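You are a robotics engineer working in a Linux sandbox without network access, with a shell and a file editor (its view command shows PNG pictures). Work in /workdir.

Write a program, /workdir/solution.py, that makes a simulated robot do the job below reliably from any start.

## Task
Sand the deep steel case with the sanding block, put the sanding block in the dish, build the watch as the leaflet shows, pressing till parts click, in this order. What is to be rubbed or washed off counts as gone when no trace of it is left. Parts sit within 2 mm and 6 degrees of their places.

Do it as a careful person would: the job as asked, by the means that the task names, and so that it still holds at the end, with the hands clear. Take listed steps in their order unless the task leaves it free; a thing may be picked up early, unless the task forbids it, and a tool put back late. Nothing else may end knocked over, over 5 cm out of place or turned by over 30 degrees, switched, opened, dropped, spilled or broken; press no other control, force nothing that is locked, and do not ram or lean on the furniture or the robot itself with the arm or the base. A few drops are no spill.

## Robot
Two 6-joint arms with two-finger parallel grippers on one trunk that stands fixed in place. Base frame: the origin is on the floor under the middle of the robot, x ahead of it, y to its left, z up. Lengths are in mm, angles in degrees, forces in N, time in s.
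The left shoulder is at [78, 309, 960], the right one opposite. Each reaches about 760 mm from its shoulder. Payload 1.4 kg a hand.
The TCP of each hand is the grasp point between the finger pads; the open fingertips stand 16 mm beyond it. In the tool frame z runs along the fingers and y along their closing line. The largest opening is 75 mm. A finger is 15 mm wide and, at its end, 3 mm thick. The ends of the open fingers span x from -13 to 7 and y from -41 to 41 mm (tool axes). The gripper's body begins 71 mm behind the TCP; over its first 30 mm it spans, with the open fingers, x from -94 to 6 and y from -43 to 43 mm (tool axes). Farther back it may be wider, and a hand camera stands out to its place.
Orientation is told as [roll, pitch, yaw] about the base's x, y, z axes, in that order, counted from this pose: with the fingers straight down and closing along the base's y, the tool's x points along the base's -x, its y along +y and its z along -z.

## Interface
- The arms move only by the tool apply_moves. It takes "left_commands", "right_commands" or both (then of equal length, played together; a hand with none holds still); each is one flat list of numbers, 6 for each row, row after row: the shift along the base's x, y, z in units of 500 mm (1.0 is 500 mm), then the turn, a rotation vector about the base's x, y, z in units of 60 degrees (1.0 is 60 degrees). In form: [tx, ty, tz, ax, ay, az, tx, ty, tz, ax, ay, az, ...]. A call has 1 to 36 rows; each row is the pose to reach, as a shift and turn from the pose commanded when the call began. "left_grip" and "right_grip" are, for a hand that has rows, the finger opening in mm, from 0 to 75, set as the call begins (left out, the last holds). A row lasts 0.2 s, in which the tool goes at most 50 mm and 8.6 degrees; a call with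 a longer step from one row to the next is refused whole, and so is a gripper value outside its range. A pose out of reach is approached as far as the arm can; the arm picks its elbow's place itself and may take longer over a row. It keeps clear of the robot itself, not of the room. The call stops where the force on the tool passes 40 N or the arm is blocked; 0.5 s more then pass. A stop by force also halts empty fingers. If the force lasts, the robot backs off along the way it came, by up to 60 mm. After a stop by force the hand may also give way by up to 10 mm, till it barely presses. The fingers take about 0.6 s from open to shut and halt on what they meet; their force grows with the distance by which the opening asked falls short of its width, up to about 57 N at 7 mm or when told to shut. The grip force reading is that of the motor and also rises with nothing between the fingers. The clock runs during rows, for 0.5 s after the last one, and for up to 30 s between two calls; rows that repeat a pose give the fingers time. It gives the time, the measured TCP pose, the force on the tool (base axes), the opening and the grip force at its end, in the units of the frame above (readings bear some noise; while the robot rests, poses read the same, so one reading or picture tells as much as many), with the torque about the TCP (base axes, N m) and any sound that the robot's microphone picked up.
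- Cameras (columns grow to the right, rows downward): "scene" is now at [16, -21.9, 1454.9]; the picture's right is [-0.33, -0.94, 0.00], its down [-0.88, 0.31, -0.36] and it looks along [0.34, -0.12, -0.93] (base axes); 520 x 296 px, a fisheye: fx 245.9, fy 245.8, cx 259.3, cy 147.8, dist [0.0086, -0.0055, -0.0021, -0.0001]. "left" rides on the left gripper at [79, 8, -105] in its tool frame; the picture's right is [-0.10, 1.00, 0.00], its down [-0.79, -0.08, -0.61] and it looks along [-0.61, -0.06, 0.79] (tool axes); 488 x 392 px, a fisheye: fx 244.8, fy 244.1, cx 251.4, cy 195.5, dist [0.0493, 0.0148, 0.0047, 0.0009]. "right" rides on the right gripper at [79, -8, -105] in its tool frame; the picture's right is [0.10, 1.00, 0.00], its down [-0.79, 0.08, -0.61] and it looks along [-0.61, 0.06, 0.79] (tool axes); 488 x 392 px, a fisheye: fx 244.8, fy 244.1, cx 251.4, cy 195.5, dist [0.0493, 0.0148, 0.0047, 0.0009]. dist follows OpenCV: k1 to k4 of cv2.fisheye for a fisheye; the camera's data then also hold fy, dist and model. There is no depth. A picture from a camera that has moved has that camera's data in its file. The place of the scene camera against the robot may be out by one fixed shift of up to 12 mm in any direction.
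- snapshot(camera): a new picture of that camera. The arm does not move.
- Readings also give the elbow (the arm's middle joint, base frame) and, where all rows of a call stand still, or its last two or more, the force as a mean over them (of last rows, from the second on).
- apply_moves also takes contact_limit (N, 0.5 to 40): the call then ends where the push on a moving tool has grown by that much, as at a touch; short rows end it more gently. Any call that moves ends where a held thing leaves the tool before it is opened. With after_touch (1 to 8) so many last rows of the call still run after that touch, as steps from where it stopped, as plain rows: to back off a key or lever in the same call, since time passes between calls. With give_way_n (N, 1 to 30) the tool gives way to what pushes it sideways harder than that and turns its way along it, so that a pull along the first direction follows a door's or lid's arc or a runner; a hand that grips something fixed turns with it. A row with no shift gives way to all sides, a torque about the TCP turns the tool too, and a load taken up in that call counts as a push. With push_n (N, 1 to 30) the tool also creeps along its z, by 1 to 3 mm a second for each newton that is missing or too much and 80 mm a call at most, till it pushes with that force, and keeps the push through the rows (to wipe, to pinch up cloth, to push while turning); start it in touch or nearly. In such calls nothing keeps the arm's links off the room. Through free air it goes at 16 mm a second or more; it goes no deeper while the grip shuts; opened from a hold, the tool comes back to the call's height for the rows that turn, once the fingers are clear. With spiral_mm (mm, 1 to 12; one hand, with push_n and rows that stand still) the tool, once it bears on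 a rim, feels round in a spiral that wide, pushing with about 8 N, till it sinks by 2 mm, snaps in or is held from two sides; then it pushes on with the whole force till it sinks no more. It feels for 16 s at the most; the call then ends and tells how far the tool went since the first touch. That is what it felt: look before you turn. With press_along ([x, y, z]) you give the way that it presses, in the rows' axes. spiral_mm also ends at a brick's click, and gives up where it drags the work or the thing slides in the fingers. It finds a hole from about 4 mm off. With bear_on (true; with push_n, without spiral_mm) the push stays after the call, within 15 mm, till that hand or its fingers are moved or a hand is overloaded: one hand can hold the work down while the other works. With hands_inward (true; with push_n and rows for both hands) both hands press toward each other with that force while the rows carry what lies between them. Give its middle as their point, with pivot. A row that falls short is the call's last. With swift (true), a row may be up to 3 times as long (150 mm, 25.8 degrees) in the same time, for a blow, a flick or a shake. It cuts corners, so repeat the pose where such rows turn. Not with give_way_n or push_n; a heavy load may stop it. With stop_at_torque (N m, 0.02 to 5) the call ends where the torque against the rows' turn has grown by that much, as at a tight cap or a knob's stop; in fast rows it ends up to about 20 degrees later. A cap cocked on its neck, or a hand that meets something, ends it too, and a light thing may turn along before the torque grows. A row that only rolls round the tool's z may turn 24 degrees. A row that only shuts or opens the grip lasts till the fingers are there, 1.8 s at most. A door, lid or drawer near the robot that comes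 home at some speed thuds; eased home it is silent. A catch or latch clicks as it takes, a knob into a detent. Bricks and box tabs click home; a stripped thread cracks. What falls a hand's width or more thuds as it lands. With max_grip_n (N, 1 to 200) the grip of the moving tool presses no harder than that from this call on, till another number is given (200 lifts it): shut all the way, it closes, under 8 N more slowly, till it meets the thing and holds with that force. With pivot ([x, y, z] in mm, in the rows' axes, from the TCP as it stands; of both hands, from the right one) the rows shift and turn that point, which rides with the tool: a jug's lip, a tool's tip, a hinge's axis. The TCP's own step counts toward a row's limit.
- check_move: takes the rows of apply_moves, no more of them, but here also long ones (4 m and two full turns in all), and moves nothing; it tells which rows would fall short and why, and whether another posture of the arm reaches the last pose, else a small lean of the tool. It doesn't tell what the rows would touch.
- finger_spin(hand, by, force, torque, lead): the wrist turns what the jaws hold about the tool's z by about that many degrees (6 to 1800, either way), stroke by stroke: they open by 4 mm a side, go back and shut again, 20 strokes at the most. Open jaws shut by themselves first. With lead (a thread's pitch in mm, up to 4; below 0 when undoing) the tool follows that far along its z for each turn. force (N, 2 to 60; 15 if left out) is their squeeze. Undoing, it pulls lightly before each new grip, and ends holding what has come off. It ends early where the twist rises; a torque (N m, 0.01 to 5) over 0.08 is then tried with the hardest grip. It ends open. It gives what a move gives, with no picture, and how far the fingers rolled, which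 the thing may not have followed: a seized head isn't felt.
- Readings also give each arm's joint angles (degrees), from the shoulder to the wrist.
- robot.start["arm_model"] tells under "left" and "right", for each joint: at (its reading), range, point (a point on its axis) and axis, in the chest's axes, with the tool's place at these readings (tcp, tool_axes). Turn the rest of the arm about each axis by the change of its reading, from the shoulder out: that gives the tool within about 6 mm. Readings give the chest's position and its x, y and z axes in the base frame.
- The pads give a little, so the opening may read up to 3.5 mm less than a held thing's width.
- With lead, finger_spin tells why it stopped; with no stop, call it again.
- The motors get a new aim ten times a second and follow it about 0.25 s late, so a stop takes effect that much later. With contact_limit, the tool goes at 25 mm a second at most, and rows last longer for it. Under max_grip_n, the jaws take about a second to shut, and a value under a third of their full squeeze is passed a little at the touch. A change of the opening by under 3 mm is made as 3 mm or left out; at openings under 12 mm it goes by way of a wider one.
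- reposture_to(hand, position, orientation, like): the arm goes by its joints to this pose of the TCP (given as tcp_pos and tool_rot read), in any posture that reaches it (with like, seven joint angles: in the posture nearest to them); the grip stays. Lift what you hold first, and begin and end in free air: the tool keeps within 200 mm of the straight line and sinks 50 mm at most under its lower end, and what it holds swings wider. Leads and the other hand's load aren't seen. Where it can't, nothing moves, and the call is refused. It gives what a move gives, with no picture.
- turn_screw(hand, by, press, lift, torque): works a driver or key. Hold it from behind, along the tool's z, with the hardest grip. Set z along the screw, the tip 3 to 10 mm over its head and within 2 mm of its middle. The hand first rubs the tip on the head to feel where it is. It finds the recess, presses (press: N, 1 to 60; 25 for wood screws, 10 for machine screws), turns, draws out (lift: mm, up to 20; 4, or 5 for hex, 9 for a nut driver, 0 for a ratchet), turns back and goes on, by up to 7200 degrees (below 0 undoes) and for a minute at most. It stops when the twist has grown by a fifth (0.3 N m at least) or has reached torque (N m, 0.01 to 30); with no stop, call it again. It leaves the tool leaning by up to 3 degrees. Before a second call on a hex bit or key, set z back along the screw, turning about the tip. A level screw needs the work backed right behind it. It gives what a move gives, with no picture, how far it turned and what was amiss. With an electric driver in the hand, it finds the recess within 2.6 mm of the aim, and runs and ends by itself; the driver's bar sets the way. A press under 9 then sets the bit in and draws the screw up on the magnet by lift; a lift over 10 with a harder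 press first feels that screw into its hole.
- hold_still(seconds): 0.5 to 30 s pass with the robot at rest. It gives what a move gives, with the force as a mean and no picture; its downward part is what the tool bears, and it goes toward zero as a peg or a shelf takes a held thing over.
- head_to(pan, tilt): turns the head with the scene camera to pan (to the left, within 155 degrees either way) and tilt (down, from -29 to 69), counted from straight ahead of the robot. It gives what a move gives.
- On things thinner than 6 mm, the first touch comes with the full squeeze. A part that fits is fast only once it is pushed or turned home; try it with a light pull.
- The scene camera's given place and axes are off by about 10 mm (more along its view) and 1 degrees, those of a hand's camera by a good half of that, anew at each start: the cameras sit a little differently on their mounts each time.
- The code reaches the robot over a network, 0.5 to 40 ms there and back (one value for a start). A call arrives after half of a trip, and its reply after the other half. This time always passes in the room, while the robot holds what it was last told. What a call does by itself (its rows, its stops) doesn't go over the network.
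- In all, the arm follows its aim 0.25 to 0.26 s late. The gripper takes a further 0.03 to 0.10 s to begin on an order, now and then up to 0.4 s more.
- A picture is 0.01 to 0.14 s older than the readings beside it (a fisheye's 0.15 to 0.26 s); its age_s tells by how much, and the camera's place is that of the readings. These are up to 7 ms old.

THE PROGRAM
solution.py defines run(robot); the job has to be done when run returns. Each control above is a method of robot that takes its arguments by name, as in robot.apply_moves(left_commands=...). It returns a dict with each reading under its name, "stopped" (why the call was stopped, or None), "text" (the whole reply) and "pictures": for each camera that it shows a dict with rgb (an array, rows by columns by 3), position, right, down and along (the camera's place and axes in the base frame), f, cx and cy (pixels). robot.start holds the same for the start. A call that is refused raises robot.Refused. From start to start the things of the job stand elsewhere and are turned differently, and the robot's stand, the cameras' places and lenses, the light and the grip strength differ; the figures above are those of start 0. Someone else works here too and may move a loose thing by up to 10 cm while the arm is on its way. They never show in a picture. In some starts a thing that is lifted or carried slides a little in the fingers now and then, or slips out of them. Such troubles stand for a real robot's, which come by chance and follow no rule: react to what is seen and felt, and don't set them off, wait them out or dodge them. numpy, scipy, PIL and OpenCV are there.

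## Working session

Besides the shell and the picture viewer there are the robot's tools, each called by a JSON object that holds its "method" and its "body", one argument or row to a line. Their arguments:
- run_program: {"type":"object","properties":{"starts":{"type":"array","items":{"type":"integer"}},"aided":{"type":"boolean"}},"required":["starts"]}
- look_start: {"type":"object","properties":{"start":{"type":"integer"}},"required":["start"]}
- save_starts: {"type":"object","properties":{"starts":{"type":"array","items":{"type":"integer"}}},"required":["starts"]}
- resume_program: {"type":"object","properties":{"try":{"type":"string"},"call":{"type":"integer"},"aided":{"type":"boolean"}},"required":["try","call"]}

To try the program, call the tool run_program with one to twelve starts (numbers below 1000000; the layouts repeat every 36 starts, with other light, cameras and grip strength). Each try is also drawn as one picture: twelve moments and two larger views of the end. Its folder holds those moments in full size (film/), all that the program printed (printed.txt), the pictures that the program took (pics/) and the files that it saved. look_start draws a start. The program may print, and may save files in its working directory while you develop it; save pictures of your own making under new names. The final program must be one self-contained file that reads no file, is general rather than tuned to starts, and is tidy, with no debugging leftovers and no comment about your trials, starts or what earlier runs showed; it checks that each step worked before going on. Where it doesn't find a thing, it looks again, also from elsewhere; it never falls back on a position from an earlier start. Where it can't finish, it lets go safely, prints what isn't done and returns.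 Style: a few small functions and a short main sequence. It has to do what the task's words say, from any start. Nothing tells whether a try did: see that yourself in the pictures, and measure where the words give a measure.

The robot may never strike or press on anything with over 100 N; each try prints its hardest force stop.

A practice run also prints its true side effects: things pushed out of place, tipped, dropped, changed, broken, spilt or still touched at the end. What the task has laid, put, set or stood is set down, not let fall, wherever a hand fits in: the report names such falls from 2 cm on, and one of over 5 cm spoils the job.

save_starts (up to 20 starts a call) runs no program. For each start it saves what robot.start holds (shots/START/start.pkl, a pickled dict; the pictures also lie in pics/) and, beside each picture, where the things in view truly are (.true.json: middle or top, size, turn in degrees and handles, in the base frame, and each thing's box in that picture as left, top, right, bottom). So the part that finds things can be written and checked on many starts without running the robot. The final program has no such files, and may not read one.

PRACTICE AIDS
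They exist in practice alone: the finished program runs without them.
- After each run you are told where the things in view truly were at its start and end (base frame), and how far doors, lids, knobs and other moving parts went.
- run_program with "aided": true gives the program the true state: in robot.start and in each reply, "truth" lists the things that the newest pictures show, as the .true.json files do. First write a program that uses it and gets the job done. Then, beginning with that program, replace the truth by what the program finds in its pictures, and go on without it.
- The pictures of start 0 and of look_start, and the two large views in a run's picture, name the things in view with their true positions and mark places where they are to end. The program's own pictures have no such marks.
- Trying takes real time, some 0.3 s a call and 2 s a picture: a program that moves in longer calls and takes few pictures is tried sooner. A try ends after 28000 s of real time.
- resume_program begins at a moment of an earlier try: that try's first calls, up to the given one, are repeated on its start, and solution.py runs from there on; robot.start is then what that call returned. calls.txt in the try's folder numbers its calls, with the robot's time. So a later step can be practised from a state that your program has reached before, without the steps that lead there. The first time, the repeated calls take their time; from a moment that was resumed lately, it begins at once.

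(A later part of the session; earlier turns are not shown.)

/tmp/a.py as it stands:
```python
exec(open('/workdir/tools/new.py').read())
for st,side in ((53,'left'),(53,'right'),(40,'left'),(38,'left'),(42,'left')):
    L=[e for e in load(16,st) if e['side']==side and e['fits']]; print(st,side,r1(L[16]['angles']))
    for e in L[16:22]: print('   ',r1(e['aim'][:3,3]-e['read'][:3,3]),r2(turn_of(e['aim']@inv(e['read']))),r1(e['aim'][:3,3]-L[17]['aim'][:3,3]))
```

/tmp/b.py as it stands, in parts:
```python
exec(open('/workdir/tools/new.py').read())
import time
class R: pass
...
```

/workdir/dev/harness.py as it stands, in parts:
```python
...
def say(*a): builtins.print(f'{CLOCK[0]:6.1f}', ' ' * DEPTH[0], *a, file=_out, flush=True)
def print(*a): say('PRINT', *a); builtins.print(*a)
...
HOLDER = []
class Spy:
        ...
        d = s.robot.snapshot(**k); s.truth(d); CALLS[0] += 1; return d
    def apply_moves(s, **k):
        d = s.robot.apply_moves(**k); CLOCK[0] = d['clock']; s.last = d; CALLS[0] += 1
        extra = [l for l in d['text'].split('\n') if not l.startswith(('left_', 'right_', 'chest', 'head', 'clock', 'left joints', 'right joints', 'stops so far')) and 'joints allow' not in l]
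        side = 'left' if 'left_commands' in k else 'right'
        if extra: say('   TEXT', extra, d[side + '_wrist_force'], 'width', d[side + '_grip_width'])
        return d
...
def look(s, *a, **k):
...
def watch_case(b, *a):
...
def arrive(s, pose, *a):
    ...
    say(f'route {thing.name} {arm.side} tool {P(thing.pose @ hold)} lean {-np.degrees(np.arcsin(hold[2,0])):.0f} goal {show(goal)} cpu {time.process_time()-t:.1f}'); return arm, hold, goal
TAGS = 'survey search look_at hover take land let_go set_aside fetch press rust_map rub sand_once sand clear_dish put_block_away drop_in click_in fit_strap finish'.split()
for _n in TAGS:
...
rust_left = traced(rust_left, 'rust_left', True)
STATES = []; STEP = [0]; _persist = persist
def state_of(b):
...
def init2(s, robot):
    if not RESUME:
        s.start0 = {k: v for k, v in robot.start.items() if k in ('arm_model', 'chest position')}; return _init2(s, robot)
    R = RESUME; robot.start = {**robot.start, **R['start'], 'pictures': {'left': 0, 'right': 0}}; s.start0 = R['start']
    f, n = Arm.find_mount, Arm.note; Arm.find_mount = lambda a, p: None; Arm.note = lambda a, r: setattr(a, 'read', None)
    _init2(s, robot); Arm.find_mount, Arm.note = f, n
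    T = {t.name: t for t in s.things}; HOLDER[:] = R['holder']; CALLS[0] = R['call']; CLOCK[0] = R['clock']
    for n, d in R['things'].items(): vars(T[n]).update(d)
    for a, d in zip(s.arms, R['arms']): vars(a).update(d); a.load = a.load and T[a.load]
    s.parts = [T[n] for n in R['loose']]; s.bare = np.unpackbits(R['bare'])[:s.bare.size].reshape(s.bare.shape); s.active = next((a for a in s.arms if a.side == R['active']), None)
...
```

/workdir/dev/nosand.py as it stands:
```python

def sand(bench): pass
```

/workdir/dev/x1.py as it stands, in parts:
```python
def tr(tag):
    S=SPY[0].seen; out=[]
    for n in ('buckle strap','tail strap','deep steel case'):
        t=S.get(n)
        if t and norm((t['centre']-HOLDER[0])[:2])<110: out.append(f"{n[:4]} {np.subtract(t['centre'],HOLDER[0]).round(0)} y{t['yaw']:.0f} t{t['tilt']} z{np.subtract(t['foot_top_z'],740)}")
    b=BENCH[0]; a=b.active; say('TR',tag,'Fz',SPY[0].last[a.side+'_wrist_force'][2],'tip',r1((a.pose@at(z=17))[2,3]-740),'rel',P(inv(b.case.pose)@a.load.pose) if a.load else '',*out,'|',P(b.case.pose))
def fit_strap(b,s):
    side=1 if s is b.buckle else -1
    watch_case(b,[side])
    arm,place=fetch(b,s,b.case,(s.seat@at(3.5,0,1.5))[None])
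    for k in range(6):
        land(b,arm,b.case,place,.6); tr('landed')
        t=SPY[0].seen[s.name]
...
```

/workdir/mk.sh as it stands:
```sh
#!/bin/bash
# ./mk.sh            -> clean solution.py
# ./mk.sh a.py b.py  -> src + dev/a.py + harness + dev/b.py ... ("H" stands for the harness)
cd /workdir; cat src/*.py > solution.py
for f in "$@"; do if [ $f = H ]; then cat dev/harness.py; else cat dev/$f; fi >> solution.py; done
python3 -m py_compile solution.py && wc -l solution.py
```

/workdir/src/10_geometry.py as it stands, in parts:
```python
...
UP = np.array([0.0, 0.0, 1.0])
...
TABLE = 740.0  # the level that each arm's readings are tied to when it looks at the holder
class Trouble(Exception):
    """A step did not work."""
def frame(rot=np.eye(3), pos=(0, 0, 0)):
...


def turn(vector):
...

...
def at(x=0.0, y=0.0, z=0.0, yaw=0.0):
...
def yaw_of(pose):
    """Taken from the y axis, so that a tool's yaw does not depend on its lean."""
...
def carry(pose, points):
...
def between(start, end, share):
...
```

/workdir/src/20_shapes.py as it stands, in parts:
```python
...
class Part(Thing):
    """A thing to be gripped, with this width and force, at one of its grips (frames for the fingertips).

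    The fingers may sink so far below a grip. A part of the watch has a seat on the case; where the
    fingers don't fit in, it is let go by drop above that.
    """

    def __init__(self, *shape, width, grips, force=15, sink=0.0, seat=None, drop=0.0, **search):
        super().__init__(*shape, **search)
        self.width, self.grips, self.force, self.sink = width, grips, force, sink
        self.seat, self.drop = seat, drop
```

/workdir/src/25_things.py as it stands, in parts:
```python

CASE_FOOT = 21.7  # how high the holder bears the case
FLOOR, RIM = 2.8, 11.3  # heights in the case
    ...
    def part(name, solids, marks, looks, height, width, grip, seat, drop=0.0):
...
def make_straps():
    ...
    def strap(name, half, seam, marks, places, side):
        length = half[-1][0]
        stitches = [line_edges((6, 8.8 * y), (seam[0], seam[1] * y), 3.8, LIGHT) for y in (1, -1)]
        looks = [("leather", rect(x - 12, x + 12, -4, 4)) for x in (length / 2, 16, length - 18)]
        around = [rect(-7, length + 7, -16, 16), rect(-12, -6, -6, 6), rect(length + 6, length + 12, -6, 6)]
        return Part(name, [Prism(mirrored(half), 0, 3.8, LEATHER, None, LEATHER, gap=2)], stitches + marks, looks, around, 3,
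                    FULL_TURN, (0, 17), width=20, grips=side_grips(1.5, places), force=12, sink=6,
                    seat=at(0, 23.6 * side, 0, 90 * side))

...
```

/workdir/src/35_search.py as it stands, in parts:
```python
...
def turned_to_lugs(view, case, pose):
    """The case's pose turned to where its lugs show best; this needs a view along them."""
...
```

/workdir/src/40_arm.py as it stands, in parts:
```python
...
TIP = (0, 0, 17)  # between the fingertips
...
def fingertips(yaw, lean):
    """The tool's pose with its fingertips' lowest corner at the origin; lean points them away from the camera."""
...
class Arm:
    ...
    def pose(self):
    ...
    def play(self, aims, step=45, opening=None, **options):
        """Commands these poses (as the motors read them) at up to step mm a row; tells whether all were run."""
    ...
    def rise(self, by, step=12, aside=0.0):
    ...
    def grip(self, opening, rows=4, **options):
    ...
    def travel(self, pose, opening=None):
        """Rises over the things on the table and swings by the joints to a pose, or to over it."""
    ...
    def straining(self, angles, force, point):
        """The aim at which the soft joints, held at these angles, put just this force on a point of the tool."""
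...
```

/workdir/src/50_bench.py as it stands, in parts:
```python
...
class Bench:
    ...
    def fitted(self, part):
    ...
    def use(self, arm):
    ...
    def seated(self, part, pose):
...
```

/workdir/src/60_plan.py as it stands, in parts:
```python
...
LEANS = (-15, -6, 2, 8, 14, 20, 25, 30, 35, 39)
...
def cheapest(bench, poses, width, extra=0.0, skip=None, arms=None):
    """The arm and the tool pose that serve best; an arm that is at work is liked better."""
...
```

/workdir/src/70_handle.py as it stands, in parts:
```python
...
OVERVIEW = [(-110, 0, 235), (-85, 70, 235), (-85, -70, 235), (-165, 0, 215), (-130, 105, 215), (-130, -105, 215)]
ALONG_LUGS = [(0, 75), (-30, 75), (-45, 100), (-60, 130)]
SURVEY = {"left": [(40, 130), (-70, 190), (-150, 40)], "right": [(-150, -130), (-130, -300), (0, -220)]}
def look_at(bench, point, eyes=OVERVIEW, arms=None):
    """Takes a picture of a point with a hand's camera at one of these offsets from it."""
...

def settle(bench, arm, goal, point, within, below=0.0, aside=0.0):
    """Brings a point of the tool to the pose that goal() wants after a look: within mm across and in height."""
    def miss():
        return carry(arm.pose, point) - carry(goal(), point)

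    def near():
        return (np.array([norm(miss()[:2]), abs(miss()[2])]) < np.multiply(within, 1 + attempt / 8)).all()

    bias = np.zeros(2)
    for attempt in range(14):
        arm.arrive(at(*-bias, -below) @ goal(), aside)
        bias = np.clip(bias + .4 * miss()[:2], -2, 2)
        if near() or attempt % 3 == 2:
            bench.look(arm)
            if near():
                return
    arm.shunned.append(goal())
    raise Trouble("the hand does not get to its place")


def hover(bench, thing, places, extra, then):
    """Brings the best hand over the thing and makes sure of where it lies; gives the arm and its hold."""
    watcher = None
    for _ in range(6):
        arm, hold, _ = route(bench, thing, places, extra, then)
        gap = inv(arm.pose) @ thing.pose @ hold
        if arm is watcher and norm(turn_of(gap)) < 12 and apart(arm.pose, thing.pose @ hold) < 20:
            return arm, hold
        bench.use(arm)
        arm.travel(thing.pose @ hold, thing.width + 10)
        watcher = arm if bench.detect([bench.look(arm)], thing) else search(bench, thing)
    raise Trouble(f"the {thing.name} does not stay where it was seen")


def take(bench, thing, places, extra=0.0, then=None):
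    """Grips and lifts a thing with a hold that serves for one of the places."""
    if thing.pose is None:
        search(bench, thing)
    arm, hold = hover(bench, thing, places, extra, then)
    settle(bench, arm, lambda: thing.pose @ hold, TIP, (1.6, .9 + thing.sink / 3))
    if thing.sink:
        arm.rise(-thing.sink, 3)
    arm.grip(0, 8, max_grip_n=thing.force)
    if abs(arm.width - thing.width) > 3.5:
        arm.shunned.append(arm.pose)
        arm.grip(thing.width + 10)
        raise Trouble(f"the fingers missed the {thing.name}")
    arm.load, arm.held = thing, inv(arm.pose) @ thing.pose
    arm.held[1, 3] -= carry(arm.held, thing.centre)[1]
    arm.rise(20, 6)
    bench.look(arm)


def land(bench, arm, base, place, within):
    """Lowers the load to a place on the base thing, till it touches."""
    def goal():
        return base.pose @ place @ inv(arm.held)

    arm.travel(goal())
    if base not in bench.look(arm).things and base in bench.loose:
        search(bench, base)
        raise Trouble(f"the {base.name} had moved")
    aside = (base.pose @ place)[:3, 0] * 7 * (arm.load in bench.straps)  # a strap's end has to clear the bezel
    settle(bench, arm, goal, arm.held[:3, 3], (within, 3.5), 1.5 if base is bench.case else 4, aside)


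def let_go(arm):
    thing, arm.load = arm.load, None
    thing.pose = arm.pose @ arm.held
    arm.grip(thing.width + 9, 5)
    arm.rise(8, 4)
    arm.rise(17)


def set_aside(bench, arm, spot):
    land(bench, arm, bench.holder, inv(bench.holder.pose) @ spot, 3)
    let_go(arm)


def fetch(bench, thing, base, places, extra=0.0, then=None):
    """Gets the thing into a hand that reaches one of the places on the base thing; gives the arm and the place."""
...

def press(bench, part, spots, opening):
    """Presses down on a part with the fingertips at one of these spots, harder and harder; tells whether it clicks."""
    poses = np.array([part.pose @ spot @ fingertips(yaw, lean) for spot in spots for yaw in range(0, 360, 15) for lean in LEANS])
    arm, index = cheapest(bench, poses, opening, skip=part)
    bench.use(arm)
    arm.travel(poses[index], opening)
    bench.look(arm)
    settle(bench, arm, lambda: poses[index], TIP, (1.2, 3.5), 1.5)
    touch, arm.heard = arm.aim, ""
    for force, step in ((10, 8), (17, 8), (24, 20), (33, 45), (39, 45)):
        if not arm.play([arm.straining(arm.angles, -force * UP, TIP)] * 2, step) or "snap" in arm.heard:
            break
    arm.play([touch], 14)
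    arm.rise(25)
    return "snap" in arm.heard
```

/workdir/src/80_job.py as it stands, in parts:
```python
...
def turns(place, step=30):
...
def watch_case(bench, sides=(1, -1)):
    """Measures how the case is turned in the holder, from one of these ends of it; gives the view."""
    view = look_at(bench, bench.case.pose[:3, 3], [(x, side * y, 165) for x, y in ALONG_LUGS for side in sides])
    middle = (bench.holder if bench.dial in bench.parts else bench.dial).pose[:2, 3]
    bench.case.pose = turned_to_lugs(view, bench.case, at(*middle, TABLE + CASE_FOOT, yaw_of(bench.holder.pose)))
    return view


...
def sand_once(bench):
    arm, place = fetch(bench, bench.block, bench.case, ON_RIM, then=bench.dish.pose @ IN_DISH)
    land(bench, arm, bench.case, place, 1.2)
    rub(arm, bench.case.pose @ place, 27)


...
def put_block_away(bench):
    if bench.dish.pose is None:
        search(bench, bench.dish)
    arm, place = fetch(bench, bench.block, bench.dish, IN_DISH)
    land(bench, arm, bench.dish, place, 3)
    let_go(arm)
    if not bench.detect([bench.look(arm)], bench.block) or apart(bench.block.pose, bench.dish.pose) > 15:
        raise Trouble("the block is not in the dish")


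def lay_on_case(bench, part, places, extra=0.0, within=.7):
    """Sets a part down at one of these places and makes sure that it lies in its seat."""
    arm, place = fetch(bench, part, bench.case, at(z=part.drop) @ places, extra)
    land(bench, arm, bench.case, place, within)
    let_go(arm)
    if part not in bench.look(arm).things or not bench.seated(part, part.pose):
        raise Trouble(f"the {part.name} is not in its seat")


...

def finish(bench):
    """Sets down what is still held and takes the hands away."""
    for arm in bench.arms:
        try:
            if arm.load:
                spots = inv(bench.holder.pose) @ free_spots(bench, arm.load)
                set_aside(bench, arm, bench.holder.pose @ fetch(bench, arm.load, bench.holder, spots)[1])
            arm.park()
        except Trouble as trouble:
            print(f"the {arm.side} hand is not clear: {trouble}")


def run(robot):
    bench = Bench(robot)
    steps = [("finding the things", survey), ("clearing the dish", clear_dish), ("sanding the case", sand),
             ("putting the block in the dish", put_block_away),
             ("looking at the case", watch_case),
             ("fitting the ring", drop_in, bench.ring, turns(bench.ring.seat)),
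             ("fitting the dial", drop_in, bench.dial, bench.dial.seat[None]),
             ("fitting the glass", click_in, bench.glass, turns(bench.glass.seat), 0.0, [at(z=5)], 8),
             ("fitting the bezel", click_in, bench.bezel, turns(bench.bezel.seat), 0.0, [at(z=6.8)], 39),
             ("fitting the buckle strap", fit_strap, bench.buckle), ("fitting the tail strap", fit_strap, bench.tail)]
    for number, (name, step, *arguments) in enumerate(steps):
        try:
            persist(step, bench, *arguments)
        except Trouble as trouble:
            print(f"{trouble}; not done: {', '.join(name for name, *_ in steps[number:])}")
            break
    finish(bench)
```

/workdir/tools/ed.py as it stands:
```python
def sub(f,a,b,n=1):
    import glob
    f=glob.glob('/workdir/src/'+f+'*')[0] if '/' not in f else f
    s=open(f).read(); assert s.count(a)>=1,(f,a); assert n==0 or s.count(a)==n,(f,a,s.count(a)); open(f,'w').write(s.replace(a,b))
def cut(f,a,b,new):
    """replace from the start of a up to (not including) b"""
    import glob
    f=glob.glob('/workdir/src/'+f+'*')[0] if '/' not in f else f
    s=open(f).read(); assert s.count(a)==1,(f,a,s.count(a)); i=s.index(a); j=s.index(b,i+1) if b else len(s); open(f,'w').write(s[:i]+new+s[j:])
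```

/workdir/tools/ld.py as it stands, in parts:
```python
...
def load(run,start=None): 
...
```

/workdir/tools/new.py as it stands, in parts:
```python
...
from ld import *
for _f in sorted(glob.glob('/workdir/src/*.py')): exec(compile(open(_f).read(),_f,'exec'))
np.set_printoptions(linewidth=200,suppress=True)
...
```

{"method": "resume_program", "body": {
  "try": "021_start15",
  "call": 178,
  "aided": true
}}

```text
start 15: the program ran to its end; ended at 383 s after 1 calls; force stops 0; side effects: none; picture: runs/027_start15/film.png
truly, at the start (base frame, mm): sanding block middle [324.0, -31.0, 751.0], turned 71.0 degrees; deep steel case middle [472.0, 50.0, 768.0], turned -90.0 degrees; dish top [480.0, -175.0, 744.0], turned -90.0 degrees; movement ring middle [485.0, 259.0, 759.0], turned -93.0 degrees; dial movement middle [481.0, 189.0, 760.0], turned -163.0 degrees; domed watch glass middle [429.0, 262.0, 759.0], turned -93.0 degrees; fluted bezel middle [425.0, 192.0, 760.0], turned -93.0 degrees; buckle strap middle [372.0, 36.0, 742.0], turned 164.0 degrees; tail strap middle [373.0, -201.0, 759.0], turned -79.0 degrees; strap rest middle [351.0, -207.0, 748.0], turned -79.0 degrees; watch parts board middle [455.0, 226.0, 749.0], turned -93.0 degrees; dish middle [480.0, -175.0, 747.0], turned -90.0 degrees; watch leaflet middle [642.0, 79.0, 873.0], turned -87.0 degrees; red tin middle [390.0, -395.0, 752.0], turned -80.0 degrees; strap carton middle [510.0, -400.0, 749.0], turned -6.0 degrees; parcel box left front ear middle [368.0, -492.0, 741.0], turned to -0.0 degrees (shut 90.0, open 0.0)
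truly, at the end (base frame, mm): sanding block middle [478.0, -176.0, 755.0], turned 0.0 degrees; deep steel case middle [473.0, 51.0, 768.0], turned -89.0 degrees; dish top [480.0, -175.0, 744.0], turned -90.0 degrees; dial movement middle [471.0, 51.0, 768.0], turned -89.0 degrees; domed watch glass middle [470.0, 51.0, 774.0], turned -40.0 degrees; fluted bezel middle [470.0, 51.0, 775.0], turned -92.0 degrees; buckle strap middle [372.0, 36.0, 742.0], turned 164.0 degrees; tail strap middle [373.0, -201.0, 759.0], turned -79.0 degrees; watch leaflet middle [642.0, 79.0, 873.0], turned -87.0 degrees; watch parts board middle [455.0, 226.0, 749.0], turned -93.0 degrees; dish middle [480.0, -175.0, 747.0], turned -90.0 degrees; red tin middle [390.0, -395.0, 752.0], turned -80.0 degrees; parcel box left front ear middle [368.0, -492.0, 741.0], turned to -0.0 degrees (shut 90.0, open 0.0); strap rest middle [351.0, -207.0, 748.0], turned -79.0 degrees; parcel box inner wall middle [321.0, -620.0, 741.0], turned to 0.0 degrees (shut 90.0, open 0.0); parcel box left side middle [461.0, -492.0, 741.0], turned to 0.0 degrees (shut 90.0, open 0.0)
truly, parts that move: parcel box left front ear turns from 90 (shut) to 0 (open) degrees: -0 at the start, -0 to -0 on the way, -0 at the end; parcel box inner wall turns from 90 (shut) to 0 (open) degrees: 0 at the start, 0 to 0 on the way, 0 at the end; parcel box left side turns from 90 (shut) to 0 (open) degrees: 0 at the start, 0 to 0 on the way, 0 at the end
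CRASH AttributeError: 'Spy' object has no attribute 'hold_still'
```

```bash
cd /workdir; cat runs/027_start15/log.txt | sed 's/  */ /g; s/\.0 / /g' | cut -c7-200 | head -90
```

```text
 STEP 10 @178
 > fit_strap buckle strap @178
 ! fit_strap AttributeError("'Spy' object has no attribute 'hold_still'")
 Traceback (most recent call last):
"solution.py", line 1526, in run
_run(Spy(robot))
^^^^^^^^^^^
"solution.py", line 1374, in run
st(step, bench, *arguments)
~~^^^^^^^^^^^^^^^^^^^^^^^^^
"solution.py", line 1509, in persist
n _persist(step, *a, **k)
"solution.py", line 1108, in persist
n step(*arguments)
"solution.py", line 1406, in g
r = f(*a, **k)
^^^^^
"solution.py", line 1344, in fit_strap
_case(bench)
~~~~~^^^^^^^
"solution.py", line 1484, in watch_case
wc(b, *a); say(' case', P(b.case.pose), true_text('case', b.case.pose)); return v
"solution.py", line 1234, in watch_case
= look_at(bench, bench.case.pose[:3, 3], [(x, side * y, 165) for x, y in ALONG_LUGS for side in sides])
"solution.py", line 1066, in look_at
n bench.look(arm)
~~~~~^^^^^
"solution.py", line 1461, in blook
arm.pose; h0 = arm.held; v = _blook(s, arm); F = v.entry['fits']; h = [f for f in F if f[0] == 'holder']
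~^^^^^^^^
"solution.py", line 846, in look
= arm.look()
"solution.py", line 1442, in look
look(s, *a, **k); v.index = len(LOG); st = [f.name for f in traceback.extract_stack()]
"solution.py", line 703, in look
note(self.robot.hold_still(seconds=.6)) # a picture is older than the readings
^^^^^^^^^^^^^^^^
uteError: 'Spy' object has no attribute 'hold_still'

 END cpu 0.32470423800000003
```

```bash
cd /workdir; python3 - <<'E'
exec(open('tools/ed.py').read())
cut('25','    The fingers may sink so far','CASE_FOOT =','''    The fingers may sink so far below a grip. A part of the watch has a seat on the case. It is let go
    by drop above that, and comes down from so far aside (along its x) as it needs to clear the bezel.
    """

    def __init__(self, *shape, width, grips, force=15, sink=0.0, seat=None, drop=0.0, aside=0.0, **search):
        super().__init__(*shape, **search)
        self.width, self.grips, self.force, self.sink = width, grips, force, sink
        self.seat, self.drop, self.aside = seat, drop, aside


''')
sub('25','seat=at(0, 23.6 * side, 0, 90 * side))','seat=at(0, 24 * side, 0, 90 * side), drop=5.5, aside=7)')
sub('25','force=12, sink=6','force=9, sink=6')
cut('70','def settle','def hover','''def settle(bench, arm, goal, point, within, below=0.0, aside=0.0):
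    """Brings a point of the tool to the pose that goal() wants after a look, within so far along the holder's axes."""
    def miss():
        return carry(arm.pose, point) - carry(goal(), point)

    def near():
        return norm(miss() @ bench.holder.pose[:3, :3] / within) < 1 + attempt / 8

    bias = np.zeros(2)
    for attempt in range(14):
        arm.arrive(at(*-bias, -below) @ goal(), aside)
        bias = np.clip(bias + .4 * miss()[:2], -2, 2)
        if near() or attempt % 3 == 2:
            bench.look(arm)
            if near():
                return
    arm.shunned.append(goal())
    raise Trouble("the hand does not get to its place")


def reach_for(bench, poses, opening, within, below=0.0, extra=0.0, skip=None):
    """Brings an empty hand to the best of these poses; gives the arm."""
    arm, index = cheapest(bench, poses, opening, extra, skip)
    bench.use(arm)
    arm.travel(poses[index], opening)
    bench.look(arm)
    settle(bench, arm, lambda: poses[index], TIP, within, below)
    return arm


''')
sub('70','(1.6, .9 + thing.sink / 3))','(1.8, 1.8, 1.1 + thing.sink / 3))')
sub('70','    arm.rise(20, 6)\n','    arm.rise(20, 6, thing.aside * thing.pose[:3, 0])\n')
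cut('70','    aside = (base.pose @ place)','def let_go','''    below = 0 if arm.load.drop and base is bench.case else 1.5 if base is bench.case else 4
    settle(bench, arm, goal, arm.held[:3, 3], within, below, arm.load.aside * (base.pose @ place)[:3, 0])


''')
sub('70','inv(bench.holder.pose) @ spot, 3)','inv(bench.holder.pose) @ spot, 3.5)')
s=open('src/70_handle.py').read(); s=s[:s.index('def press(')]+'''def press(bench, part, pads, opening):
    """Presses a part into its seat, harder and harder, with the fingertips at one of these frames on the seat."""
    seat = bench.case.pose @ part.seat
    poses = np.array([seat @ pad @ fingertips(0, lean) for pad in pads for lean in LEANS])
    arm = reach_for(bench, poses, opening, (1.4, 1.4, 4.5), 1.0, skip=part)
    touch, point = arm.aim, carry(inv(arm.pose), seat[:3, 3])
    for force, step in ((5, 8), (11, 8), (17, 8), (23, 20), (31, 45), (39, 45)):
        free = arm.play([arm.straining(arm.angles, -force * UP, point)] * 2, step)
        if bench.clicks or not free:
            break
    if free:
        arm.play([touch], 10)
    arm.rise(25)
'''; open('src/70_handle.py','w').write(s)
sub('80','''    middle = (bench.holder if bench.dial in bench.parts else bench.dial).pose[:2, 3]
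    bench.case.pose = turned_to_lugs(view, bench.case, at(*middle, TABLE + CASE_FOOT, yaw_of(bench.holder.pose)))
''','''    bench.case.pose = turned_to_lugs(view, bench.case, bench.holder.pose @ at(z=CASE_FOOT))
''')
sub('80','bench.case, place, 1.2)','bench.case, place, (1.3, 1.3, 4))')
sub('80','bench.dish, place, 3)','bench.dish, place, 3.5)')
cut('80','def lay_on_case','def finish','''def lay_on_case(bench, part, places, within, extra=0.0):
    """Sets a part down at one of these places and makes sure, from elsewhere too, that it lies in its seat."""
    arm, place = fetch(bench, part, bench.case, at(z=part.drop) @ places, extra)
    land(bench, arm, bench.case, place, within)
    let_go(arm)
    for eye in (None, *CLOSE_UP):
        view = look_at(bench, part.middle, [eye]) if eye else bench.look(arm)
        if part in view.things and bench.seated(part, part.pose):
            return
    raise Trouble(f"the {part.name} is not in its seat")


def drop_in(bench, part, places):
    """The ring and the dial lie loose on the floor of the case."""
    lay_on_case(bench, part, places, (.9, .9, 2.5))
    bench.fitted(part)


def click_in(bench, part, pad_sets, opening):
    for pads in pad_sets:
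        if not bench.clicks:
            press(bench, part, pads, opening)
    if not bench.clicks:
        raise Trouble(f"the {part.name} did not click")
    bench.fitted(part)


def fit_cover(bench, part, height, opening):
    lay_on_case(bench, part, turns(part.seat), (.8, .8, 4))
    click_in(bench, part, [turns(at(z=height), 15)] * 2, opening)


def straighten(bench, side):
    """Turns the case by its bezel till the lugs at this end point along the bar that is to bear the strap."""
    for _ in range(4):
        watch_case(bench, [side])
        askew = yaw_of(inv(bench.holder.pose) @ bench.case.pose)
        if abs(askew) < 2.2 or any(arm.load for arm in bench.arms):
            return
        bezel = bench.case.pose @ bench.bezel.seat
        poses = np.array([bezel @ grip @ fingertips(0, lean) for grip in bench.bezel.grips for lean in LEANS])
        arm = reach_for(bench, at(z=-1.5) @ poses, bench.bezel.width + 9, (1.4, 1.4, 2), skip=bench.bezel)
        arm.grip(0, 8, max_grip_n=8)
        twist = inv(arm.pose) @ bezel @ at(0, 0, -2, -askew) @ inv(bezel) @ arm.pose
        arm.play([arm.aim @ between(np.eye(4), twist, share) for share in (.25, .5, .75, 1, 1)])
        arm.grip(bench.bezel.width + 9, 5)
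        arm.rise(25)


def strap_pads(rise):
    """One fingertip goes on the strap; the other, higher by rise, goes on the glass and keeps the case from tipping."""
    slope = frame(turn([0, np.degrees(np.arcsin(rise / 40.6)), 0]))
    return [at(9, 0, 5.3, swing) @ slope @ at(-20.3, yaw=yaw) for swing in range(-12, 13, 6) for yaw in (90, -90)]


def fit_strap(bench, strap):
    straighten(bench, np.sign(strap.seat[1, 3]))
    rolls = np.array([0, 7, -7, 14, -14])
    lay_on_case(bench, strap, strap.seat @ np.array([frame(turn([roll, 0, 0])) for roll in rolls]), (.45, 1, 2.5), abs(rolls) / 2)
    click_in(bench, strap, [strap_pads(11), strap_pads(12.5)], 38)


''')
sub('80','click_in, bench.glass, turns(bench.glass.seat), 0.0, [at(z=5)], 8)','fit_cover, bench.glass, 5, 8)')
sub('80','click_in, bench.bezel, turns(bench.bezel.seat), 0.0, [at(z=6.8)], 39)','fit_cover, bench.bezel, 6.8, 39)')
sub('70','ALONG_LUGS =','CLOSE_UP = [(-45, 35, 165), (-45, -35, 165)]\nALONG_LUGS =')
# harness
sub('dev/harness.py','''    def apply_moves(s, **k):''','''    def hold_still(s, **k):
        d = s.robot.hold_still(**k); CLOCK[0] = d['clock']; CALLS[0] += 1
        if 'heard' in d['text']: say('   TEXT', [l for l in d['text'].split('\\n') if 'heard' in l])
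        return d
    def apply_moves(s, **k):''')
sub('dev/harness.py',"click_in fit_strap finish","click_in fit_cover straighten fit_strap finish")
sub('dev/harness.py',"vars(a).update(d); a.load","vars(a).update({'clicks': 0, **d}); a.load")
sub('dev/harness.py',"STATES = []; STEP","""def tr(tag):
    S = SPY[0].seen; out = []
    for n in ('deep steel case', 'dial movement', 'domed watch glass', 'fluted bezel', 'buckle strap', 'tail strap'):
        t = S.get(n)
        if t and HOLDER and norm((t['centre'] - HOLDER[0])[:2]) < (100 if 'strap' in n else 30):
            c = np.subtract(t['centre'], HOLDER[0]); z = np.subtract(t['foot_top_z'], 740)
            out.append(f"{n.split()[0 if 'strap' in n or 'dial' in n else -1]} {c[0]:.0f},{c[1]:.0f} y{t['yaw']:.0f} t{t['tilt']:.0f} z{z[0]:.0f}..{z[1]:.0f}")
    say('TR', tag, ' | '.join(out))
_press = press
def press(b, part, *a):
    tr('before'); _press(b, part, *a); b.active.look(); tr(f'after clicks {b.clicks}')
STATES = []; STEP""")
E
./mk.sh nosand.py H && ./rs 21 15 10 11
```

```text
1531 solution.py
try 021_start15 call 178Traceback (most recent call last):
  File "<stdin>", line 2, in <module>
  File "<string>", line 9, in cut
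AssertionError: ('/workdir/src/25_things.py', '    The fingers may sink so far', 0)
```

```bash
cd /workdir; cat tools/ed.py; grep -n "class Part" -A14 src/*.py | cut -c1-150; ls src
```

```text
def sub(f,a,b,n=1):
    import glob
    f=glob.glob('/workdir/src/'+f+'*')[0] if '/' not in f else f
    s=open(f).read(); assert s.count(a)>=1,(f,a); assert n==0 or s.count(a)==n,(f,a,s.count(a)); open(f,'w').write(s.replace(a,b))
def cut(f,a,b,new):
    """replace from the start of a up to (not including) b"""
    import glob
    f=glob.glob('/workdir/src/'+f+'*')[0] if '/' not in f else f
    s=open(f).read(); assert s.count(a)==1,(f,a,s.count(a)); i=s.index(a); j=s.index(b,i+1) if b else len(s); open(f,'w').write(s[:i]+new+s[j:])
src/20_shapes.py:92:class Part(Thing):
src/20_shapes.py-93-    """A thing to be gripped, with this width and force, at one of its grips (frames for the fingertips).
src/20_shapes.py-94-
src/20_shapes.py-95-    The fingers may sink so far below a grip. A part of the watch has a seat on the case; where the
src/20_shapes.py-96-    fingers don't fit in, it is let go by drop above that.
src/20_shapes.py-97-    """
src/20_shapes.py-98-
src/20_shapes.py-99-    def __init__(self, *shape, width, grips, force=15, sink=0.0, seat=None, drop=0.0, **search):
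src/20_shapes.py-100-        super().__init__(*shape, **search)
src/20_shapes.py-101-        self.width, self.grips, self.force, self.sink = width, grips, force, sink
src/20_shapes.py-102-        self.seat, self.drop = seat, drop
10_geometry.py
20_shapes.py
25_things.py
30_view.py
35_search.py
40_arm.py
50_bench.py
60_plan.py
70_handle.py
80_job.py
```

```bash
cd /workdir; cat > tools/ed.py <<'E'
import glob as _g
def _file(f,a):
    if '/' in f: return f
    F=[p for p in sorted(_g.glob('/workdir/src/*.py')) if a in open(p).read()]
    G=[p for p in F if p.split('/')[-1].startswith(f)]
    return (G or F or ['/dev/null'])[0]
def sub(f,a,b,n=1):
    f=_file(f,a); s=open(f).read()
    if s.count(a)<1 or (n and s.count(a)!=n): print('FAILED sub',f,repr(a[:70]),s.count(a)); return
    open(f,'w').write(s.replace(a,b))
def cut(f,a,b,new):
    """replace from the start of a up to (not including) b"""
    f=_file(f,a); s=open(f).read()
    if s.count(a)!=1 or (b and b not in s[s.index(a)+1:]): print('FAILED cut',f,repr(a[:70]),s.count(a)); return
    i=s.index(a); j=s.index(b,i+1) if b else len(s); open(f,'w').write(s[:i]+new+s[j:])
E
python3 - <<'E'
exec(open('tools/ed.py').read())
cut('20','    The fingers may sink so far',None,'''    The fingers may sink so far below a grip. A part of the watch has a seat on the case. It is let go
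    by drop above that, and comes down from so far aside (along its x) as it needs to clear the bezel.
    """

    def __init__(self, *shape, width, grips, force=15, sink=0.0, seat=None, drop=0.0, aside=0.0, **search):
        super().__init__(*shape, **search)
        self.width, self.grips, self.force, self.sink = width, grips, force, sink
        self.seat, self.drop, self.aside = seat, drop, aside
''')
sub('25','seat=at(0, 23.6 * side, 0, 90 * side))','seat=at(0, 24 * side, 0, 90 * side), drop=5.5, aside=7)')
sub('25','force=12, sink=6','force=9, sink=6')
cut('70','def settle','def hover','''def settle(bench, arm, goal, point, within, below=0.0, aside=0.0):
    """Brings a point of the tool to the pose that goal() wants after a look, within so far along the holder's axes."""
    def miss():
        return carry(arm.pose, point) - carry(goal(), point)

    def near():
        return norm(miss() @ bench.holder.pose[:3, :3] / within) < 1 + attempt / 8

    bias = np.zeros(2)
    for attempt in range(14):
        arm.arrive(at(*-bias, -below) @ goal(), aside)
        bias = np.clip(bias + .4 * miss()[:2], -2, 2)
        if near() or attempt % 3 == 2:
            bench.look(arm)
            if near():
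                return
    arm.shunned.append(goal())
    raise Trouble("the hand does not get to its place")


def reach_for(bench, poses, opening, within, below=0.0, extra=0.0, skip=None):
    """Brings an empty hand to the best of these poses; gives the arm."""
    arm, index = cheapest(bench, poses, opening, extra, skip)
    bench.use(arm)
    arm.travel(poses[index], opening)
    bench.look(arm)
    settle(bench, arm, lambda: poses[index], TIP, within, below)
    return arm


''')
sub('70','(1.6, .9 + thing.sink / 3))','(1.8, 1.8, 1.1 + thing.sink / 3))')
sub('70','    arm.rise(20, 6)\n','    arm.rise(20, 6, thing.aside * thing.pose[:3, 0])\n')
cut('70','    aside = (base.pose @ place)','def let_go','''    below = 0 if arm.load.drop and base is bench.case else 1.5 if base is bench.case else 4
    settle(bench, arm, goal, arm.held[:3, 3], within, below, arm.load.aside * (base.pose @ place)[:3, 0])


''')
sub('70','inv(bench.holder.pose) @ spot, 3)','inv(bench.holder.pose) @ spot, 3.5)')
cut('70','def press(',None,'''def press(bench, part, pads, opening):
    """Presses a part into its seat, harder and harder, with the fingertips at one of these frames on the seat."""
    seat = bench.case.pose @ part.seat
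    poses = np.array([seat @ pad @ fingertips(0, lean) for pad in pads for lean in LEANS])
    arm = reach_for(bench, poses, opening, (1.4, 1.4, 4.5), 1.0, skip=part)
    touch, point = arm.aim, carry(inv(arm.pose), seat[:3, 3])
    for force, step in ((5, 8), (11, 8), (17, 8), (23, 20), (31, 45), (39, 45)):
        free = arm.play([arm.straining(arm.angles, -force * UP, point)] * 2, step)
        if bench.clicks or not free:
            break
    if free:
        arm.play([touch], 10)
    arm.rise(25)
''')
sub('80','''    middle = (bench.holder if bench.dial in bench.parts else bench.dial).pose[:2, 3]
    bench.case.pose = turned_to_lugs(view, bench.case, at(*middle, TABLE + CASE_FOOT, yaw_of(bench.holder.pose)))
''','''    bench.case.pose = turned_to_lugs(view, bench.case, bench.holder.pose @ at(z=CASE_FOOT))
''')
sub('80','bench.case, place, 1.2)','bench.case, place, (1.3, 1.3, 4))')
sub('80','bench.dish, place, 3)','bench.dish, place, 3.5)')
cut('80','def lay_on_case','def finish','''def lay_on_case(bench, part, places, within, extra=0.0):
    """Sets a part down at one of these places and makes sure, from elsewhere too, that it lies in its seat."""
    arm, place = fetch(bench, part, bench.case, at(z=part.drop) @ places, extra)
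    land(bench, arm, bench.case, place, within)
    let_go(arm)
    for eye in (None, *CLOSE_UP):
        view = look_at(bench, part.middle, [eye]) if eye else bench.look(arm)
        if part in view.things and bench.seated(part, part.pose):
            return
    raise Trouble(f"the {part.name} is not in its seat")


def drop_in(bench, part, places):
    """The ring and the dial lie loose on the floor of the case."""
    lay_on_case(bench, part, places, (.9, .9, 2.5))
    bench.fitted(part)


def click_in(bench, part, pad_sets, opening):
    for pads in pad_sets:
        if not bench.clicks:
            press(bench, part, pads, opening)
    if not bench.clicks:
        raise Trouble(f"the {part.name} did not click")
    bench.fitted(part)


def fit_cover(bench, part, height, opening):
    lay_on_case(bench, part, turns(part.seat), (.8, .8, 4))
    click_in(bench, part, [turns(at(z=height), 15)] * 2, opening)


def straighten(bench, side):
    """Turns the case by its bezel till the lugs at this end point along the bar that is to bear the strap."""
    for _ in range(4):
        watch_case(bench, [side])
        askew = yaw_of(inv(bench.holder.pose) @ bench.case.pose)
        if abs(askew) < 2.2 or any(arm.load for arm in bench.arms):
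            return
        bezel = bench.case.pose @ bench.bezel.seat
        poses = np.array([bezel @ grip @ fingertips(0, lean) for grip in bench.bezel.grips for lean in LEANS])
        arm = reach_for(bench, at(z=-1.5) @ poses, bench.bezel.width + 9, (1.4, 1.4, 2), skip=bench.bezel)
        arm.grip(0, 8, max_grip_n=8)
        twist = inv(arm.pose) @ bezel @ at(0, 0, -2, -askew) @ inv(bezel) @ arm.pose
        arm.play([arm.aim @ between(np.eye(4), twist, share) for share in (.25, .5, .75, 1, 1)])
        arm.grip(bench.bezel.width + 9, 5)
        arm.rise(25)


def strap_pads(rise):
    """One fingertip goes on the strap; the other, higher by rise, goes on the glass and keeps the case from tipping."""
    slope = frame(turn([0, np.degrees(np.arcsin(rise / 40.6)), 0]))
    return [at(9, 0, 5.3, swing) @ slope @ at(-20.3, yaw=yaw) for swing in range(-12, 13, 6) for yaw in (90, -90)]


def fit_strap(bench, strap):
    straighten(bench, np.sign(strap.seat[1, 3]))
    rolls = np.array([0, 7, -7, 14, -14])
    lay_on_case(bench, strap, strap.seat @ np.array([frame(turn([roll, 0, 0])) for roll in rolls]), (.45, 1, 2.5), abs(rolls) / 2)
    click_in(bench, strap, [strap_pads(11), strap_pads(12.5)], 38)


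''')
sub('80','click_in, bench.glass, turns(bench.glass.seat), 0.0, [at(z=5)], 8)','fit_cover, bench.glass, 5, 8)')
sub('80','click_in, bench.bezel, turns(bench.bezel.seat), 0.0, [at(z=6.8)], 39)','fit_cover, bench.bezel, 6.8, 39)')
sub('70','ALONG_LUGS =','CLOSE_UP = [(-45, 35, 165), (-45, -35, 165)]\nALONG_LUGS =')
# harness
sub('dev/harness.py','''    def apply_moves(s, **k):''','''    def hold_still(s, **k):
        d = s.robot.hold_still(**k); CLOCK[0] = d['clock']; CALLS[0] += 1
        if 'heard' in d['text']: say('   TEXT', [l for l in d['text'].split('\\n') if 'heard' in l])
        return d
    def apply_moves(s, **k):''')
sub('dev/harness.py',"click_in fit_strap finish","click_in fit_cover straighten fit_strap finish")
sub('dev/harness.py',"vars(a).update(d); a.load","vars(a).update({'clicks': 0, **d}); a.load")
sub('dev/harness.py',"STATES = []; STEP","""def tr(tag):
    S = SPY[0].seen; out = []
    for n in ('deep steel case', 'dial movement', 'domed watch glass', 'fluted bezel', 'buckle strap', 'tail strap'):
        t = S.get(n)
        if t and HOLDER and norm((t['centre'] - HOLDER[0])[:2]) < (100 if 'strap' in n else 30):
            c = np.subtract(t['centre'], HOLDER[0]); z = np.subtract(t['foot_top_z'], 740)
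            out.append(f"{n.split()[0 if 'strap' in n or 'dial' in n else -1]} {c[0]:.0f},{c[1]:.0f} y{t['yaw']:.0f} t{t['tilt']:.0f} z{z[0]:.0f}..{z[1]:.0f}")
    say('TR', tag, ' | '.join(out))
_press = press
def press(b, part, *a):
    tr('before'); _press(b, part, *a); b.active.look(); tr(f'after clicks {b.clicks}')
STATES = []; STEP""")
E
./mk.sh nosand.py H && ./rs 21 15 10 11
```

```text
1586 solution.py
try 021_start15 call 178
```

{"method": "resume_program", "body": {
  "try": "021_start15",
  "call": 178,
  "aided": true
}}

```text
start 15: the program ran to its end; ended at 638 s after 134 calls; force stops 1, the hardest at 41 N; side effects: none; picture: runs/028_start15/film.png
truly, at the start (base frame, mm): sanding block middle [324.0, -31.0, 751.0], turned 71.0 degrees; deep steel case middle [472.0, 50.0, 768.0], turned -90.0 degrees; dish top [480.0, -175.0, 744.0], turned -90.0 degrees; movement ring middle [485.0, 259.0, 759.0], turned -93.0 degrees; dial movement middle [481.0, 189.0, 760.0], turned -163.0 degrees; domed watch glass middle [429.0, 262.0, 759.0], turned -93.0 degrees; fluted bezel middle [425.0, 192.0, 760.0], turned -93.0 degrees; buckle strap middle [372.0, 36.0, 742.0], turned 164.0 degrees; tail strap middle [373.0, -201.0, 759.0], turned -79.0 degrees; strap rest middle [351.0, -207.0, 748.0], turned -79.0 degrees; watch parts board middle [455.0, 226.0, 749.0], turned -93.0 degrees; dish middle [480.0, -175.0, 747.0], turned -90.0 degrees; watch leaflet middle [642.0, 79.0, 873.0], turned -87.0 degrees; red tin middle [390.0, -395.0, 752.0], turned -80.0 degrees; strap carton middle [510.0, -400.0, 749.0], turned -6.0 degrees; parcel box left front ear middle [368.0, -492.0, 741.0], turned to -0.0 degrees (shut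 90.0, open 0.0)
truly, at the end (base frame, mm): sanding block middle [478.0, -176.0, 755.0], turned 0.0 degrees; deep steel case middle [472.0, 50.0, 768.0], turned -97.0 degrees; dish top [480.0, -175.0, 744.0], turned -90.0 degrees; dial movement middle [470.0, 50.0, 768.0], turned -99.0 degrees; domed watch glass middle [470.0, 50.0, 774.0], turned -48.0 degrees; fluted bezel middle [470.0, 50.0, 775.0], turned -100.0 degrees; buckle strap middle [476.0, 116.0, 764.0], turned -95.0 degrees; tail strap middle [462.0, -31.0, 764.0], turned -95.0 degrees; red tin middle [390.0, -395.0, 752.0], turned -80.0 degrees; parcel box left front ear middle [368.0, -492.0, 741.0], turned to -0.0 degrees (shut 90.0, open 0.0); parcel box inner wall middle [321.0, -620.0, 741.0], turned to 0.0 degrees (shut 90.0, open 0.0); parcel box left side middle [461.0, -492.0, 741.0], turned to 0.0 degrees (shut 90.0, open 0.0); parcel box wall top middle [346.0, -620.0, 741.0], turned to -0.0 degrees (shut 90.0, open 0.0); parcel box front wall middle [371.0, -620.0, 741.0], turned to -0.0 degrees (shut 90.0, open 0.0); strap rest middle [351.0, -207.0, 748.0], turned -79.0 degrees; strap carton middle [510.0, -400.0, 749.0], turned -6.0 degrees
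truly, parts that move: parcel box left front ear turns from 90 (shut) to 0 (open) degrees: -0 at the start, -0 to -0 on the way, -0 at the end; parcel box inner wall turns from 90 (shut) to 0 (open) degrees: 0 at the start, 0 to 0 on the way, 0 at the end; parcel box left side turns from 90 (shut) to 0 (open) degrees: 0 at the start, 0 to 0 on the way, 0 at the end; parcel box wall top turns from 90 (shut) to 0 (open) degrees: -0 at the start, -0 to -0 on the way, -0 at the end; parcel box front wall turns from 90 (shut) to 0 (open) degrees: -0 at the start, -0 to -0 on the way, -0 at the end; parcel box left back ear turns from 90 (shut) to 0 (open) degrees: 0 at the start, 0 to 0 on the way, 0 at the end
```

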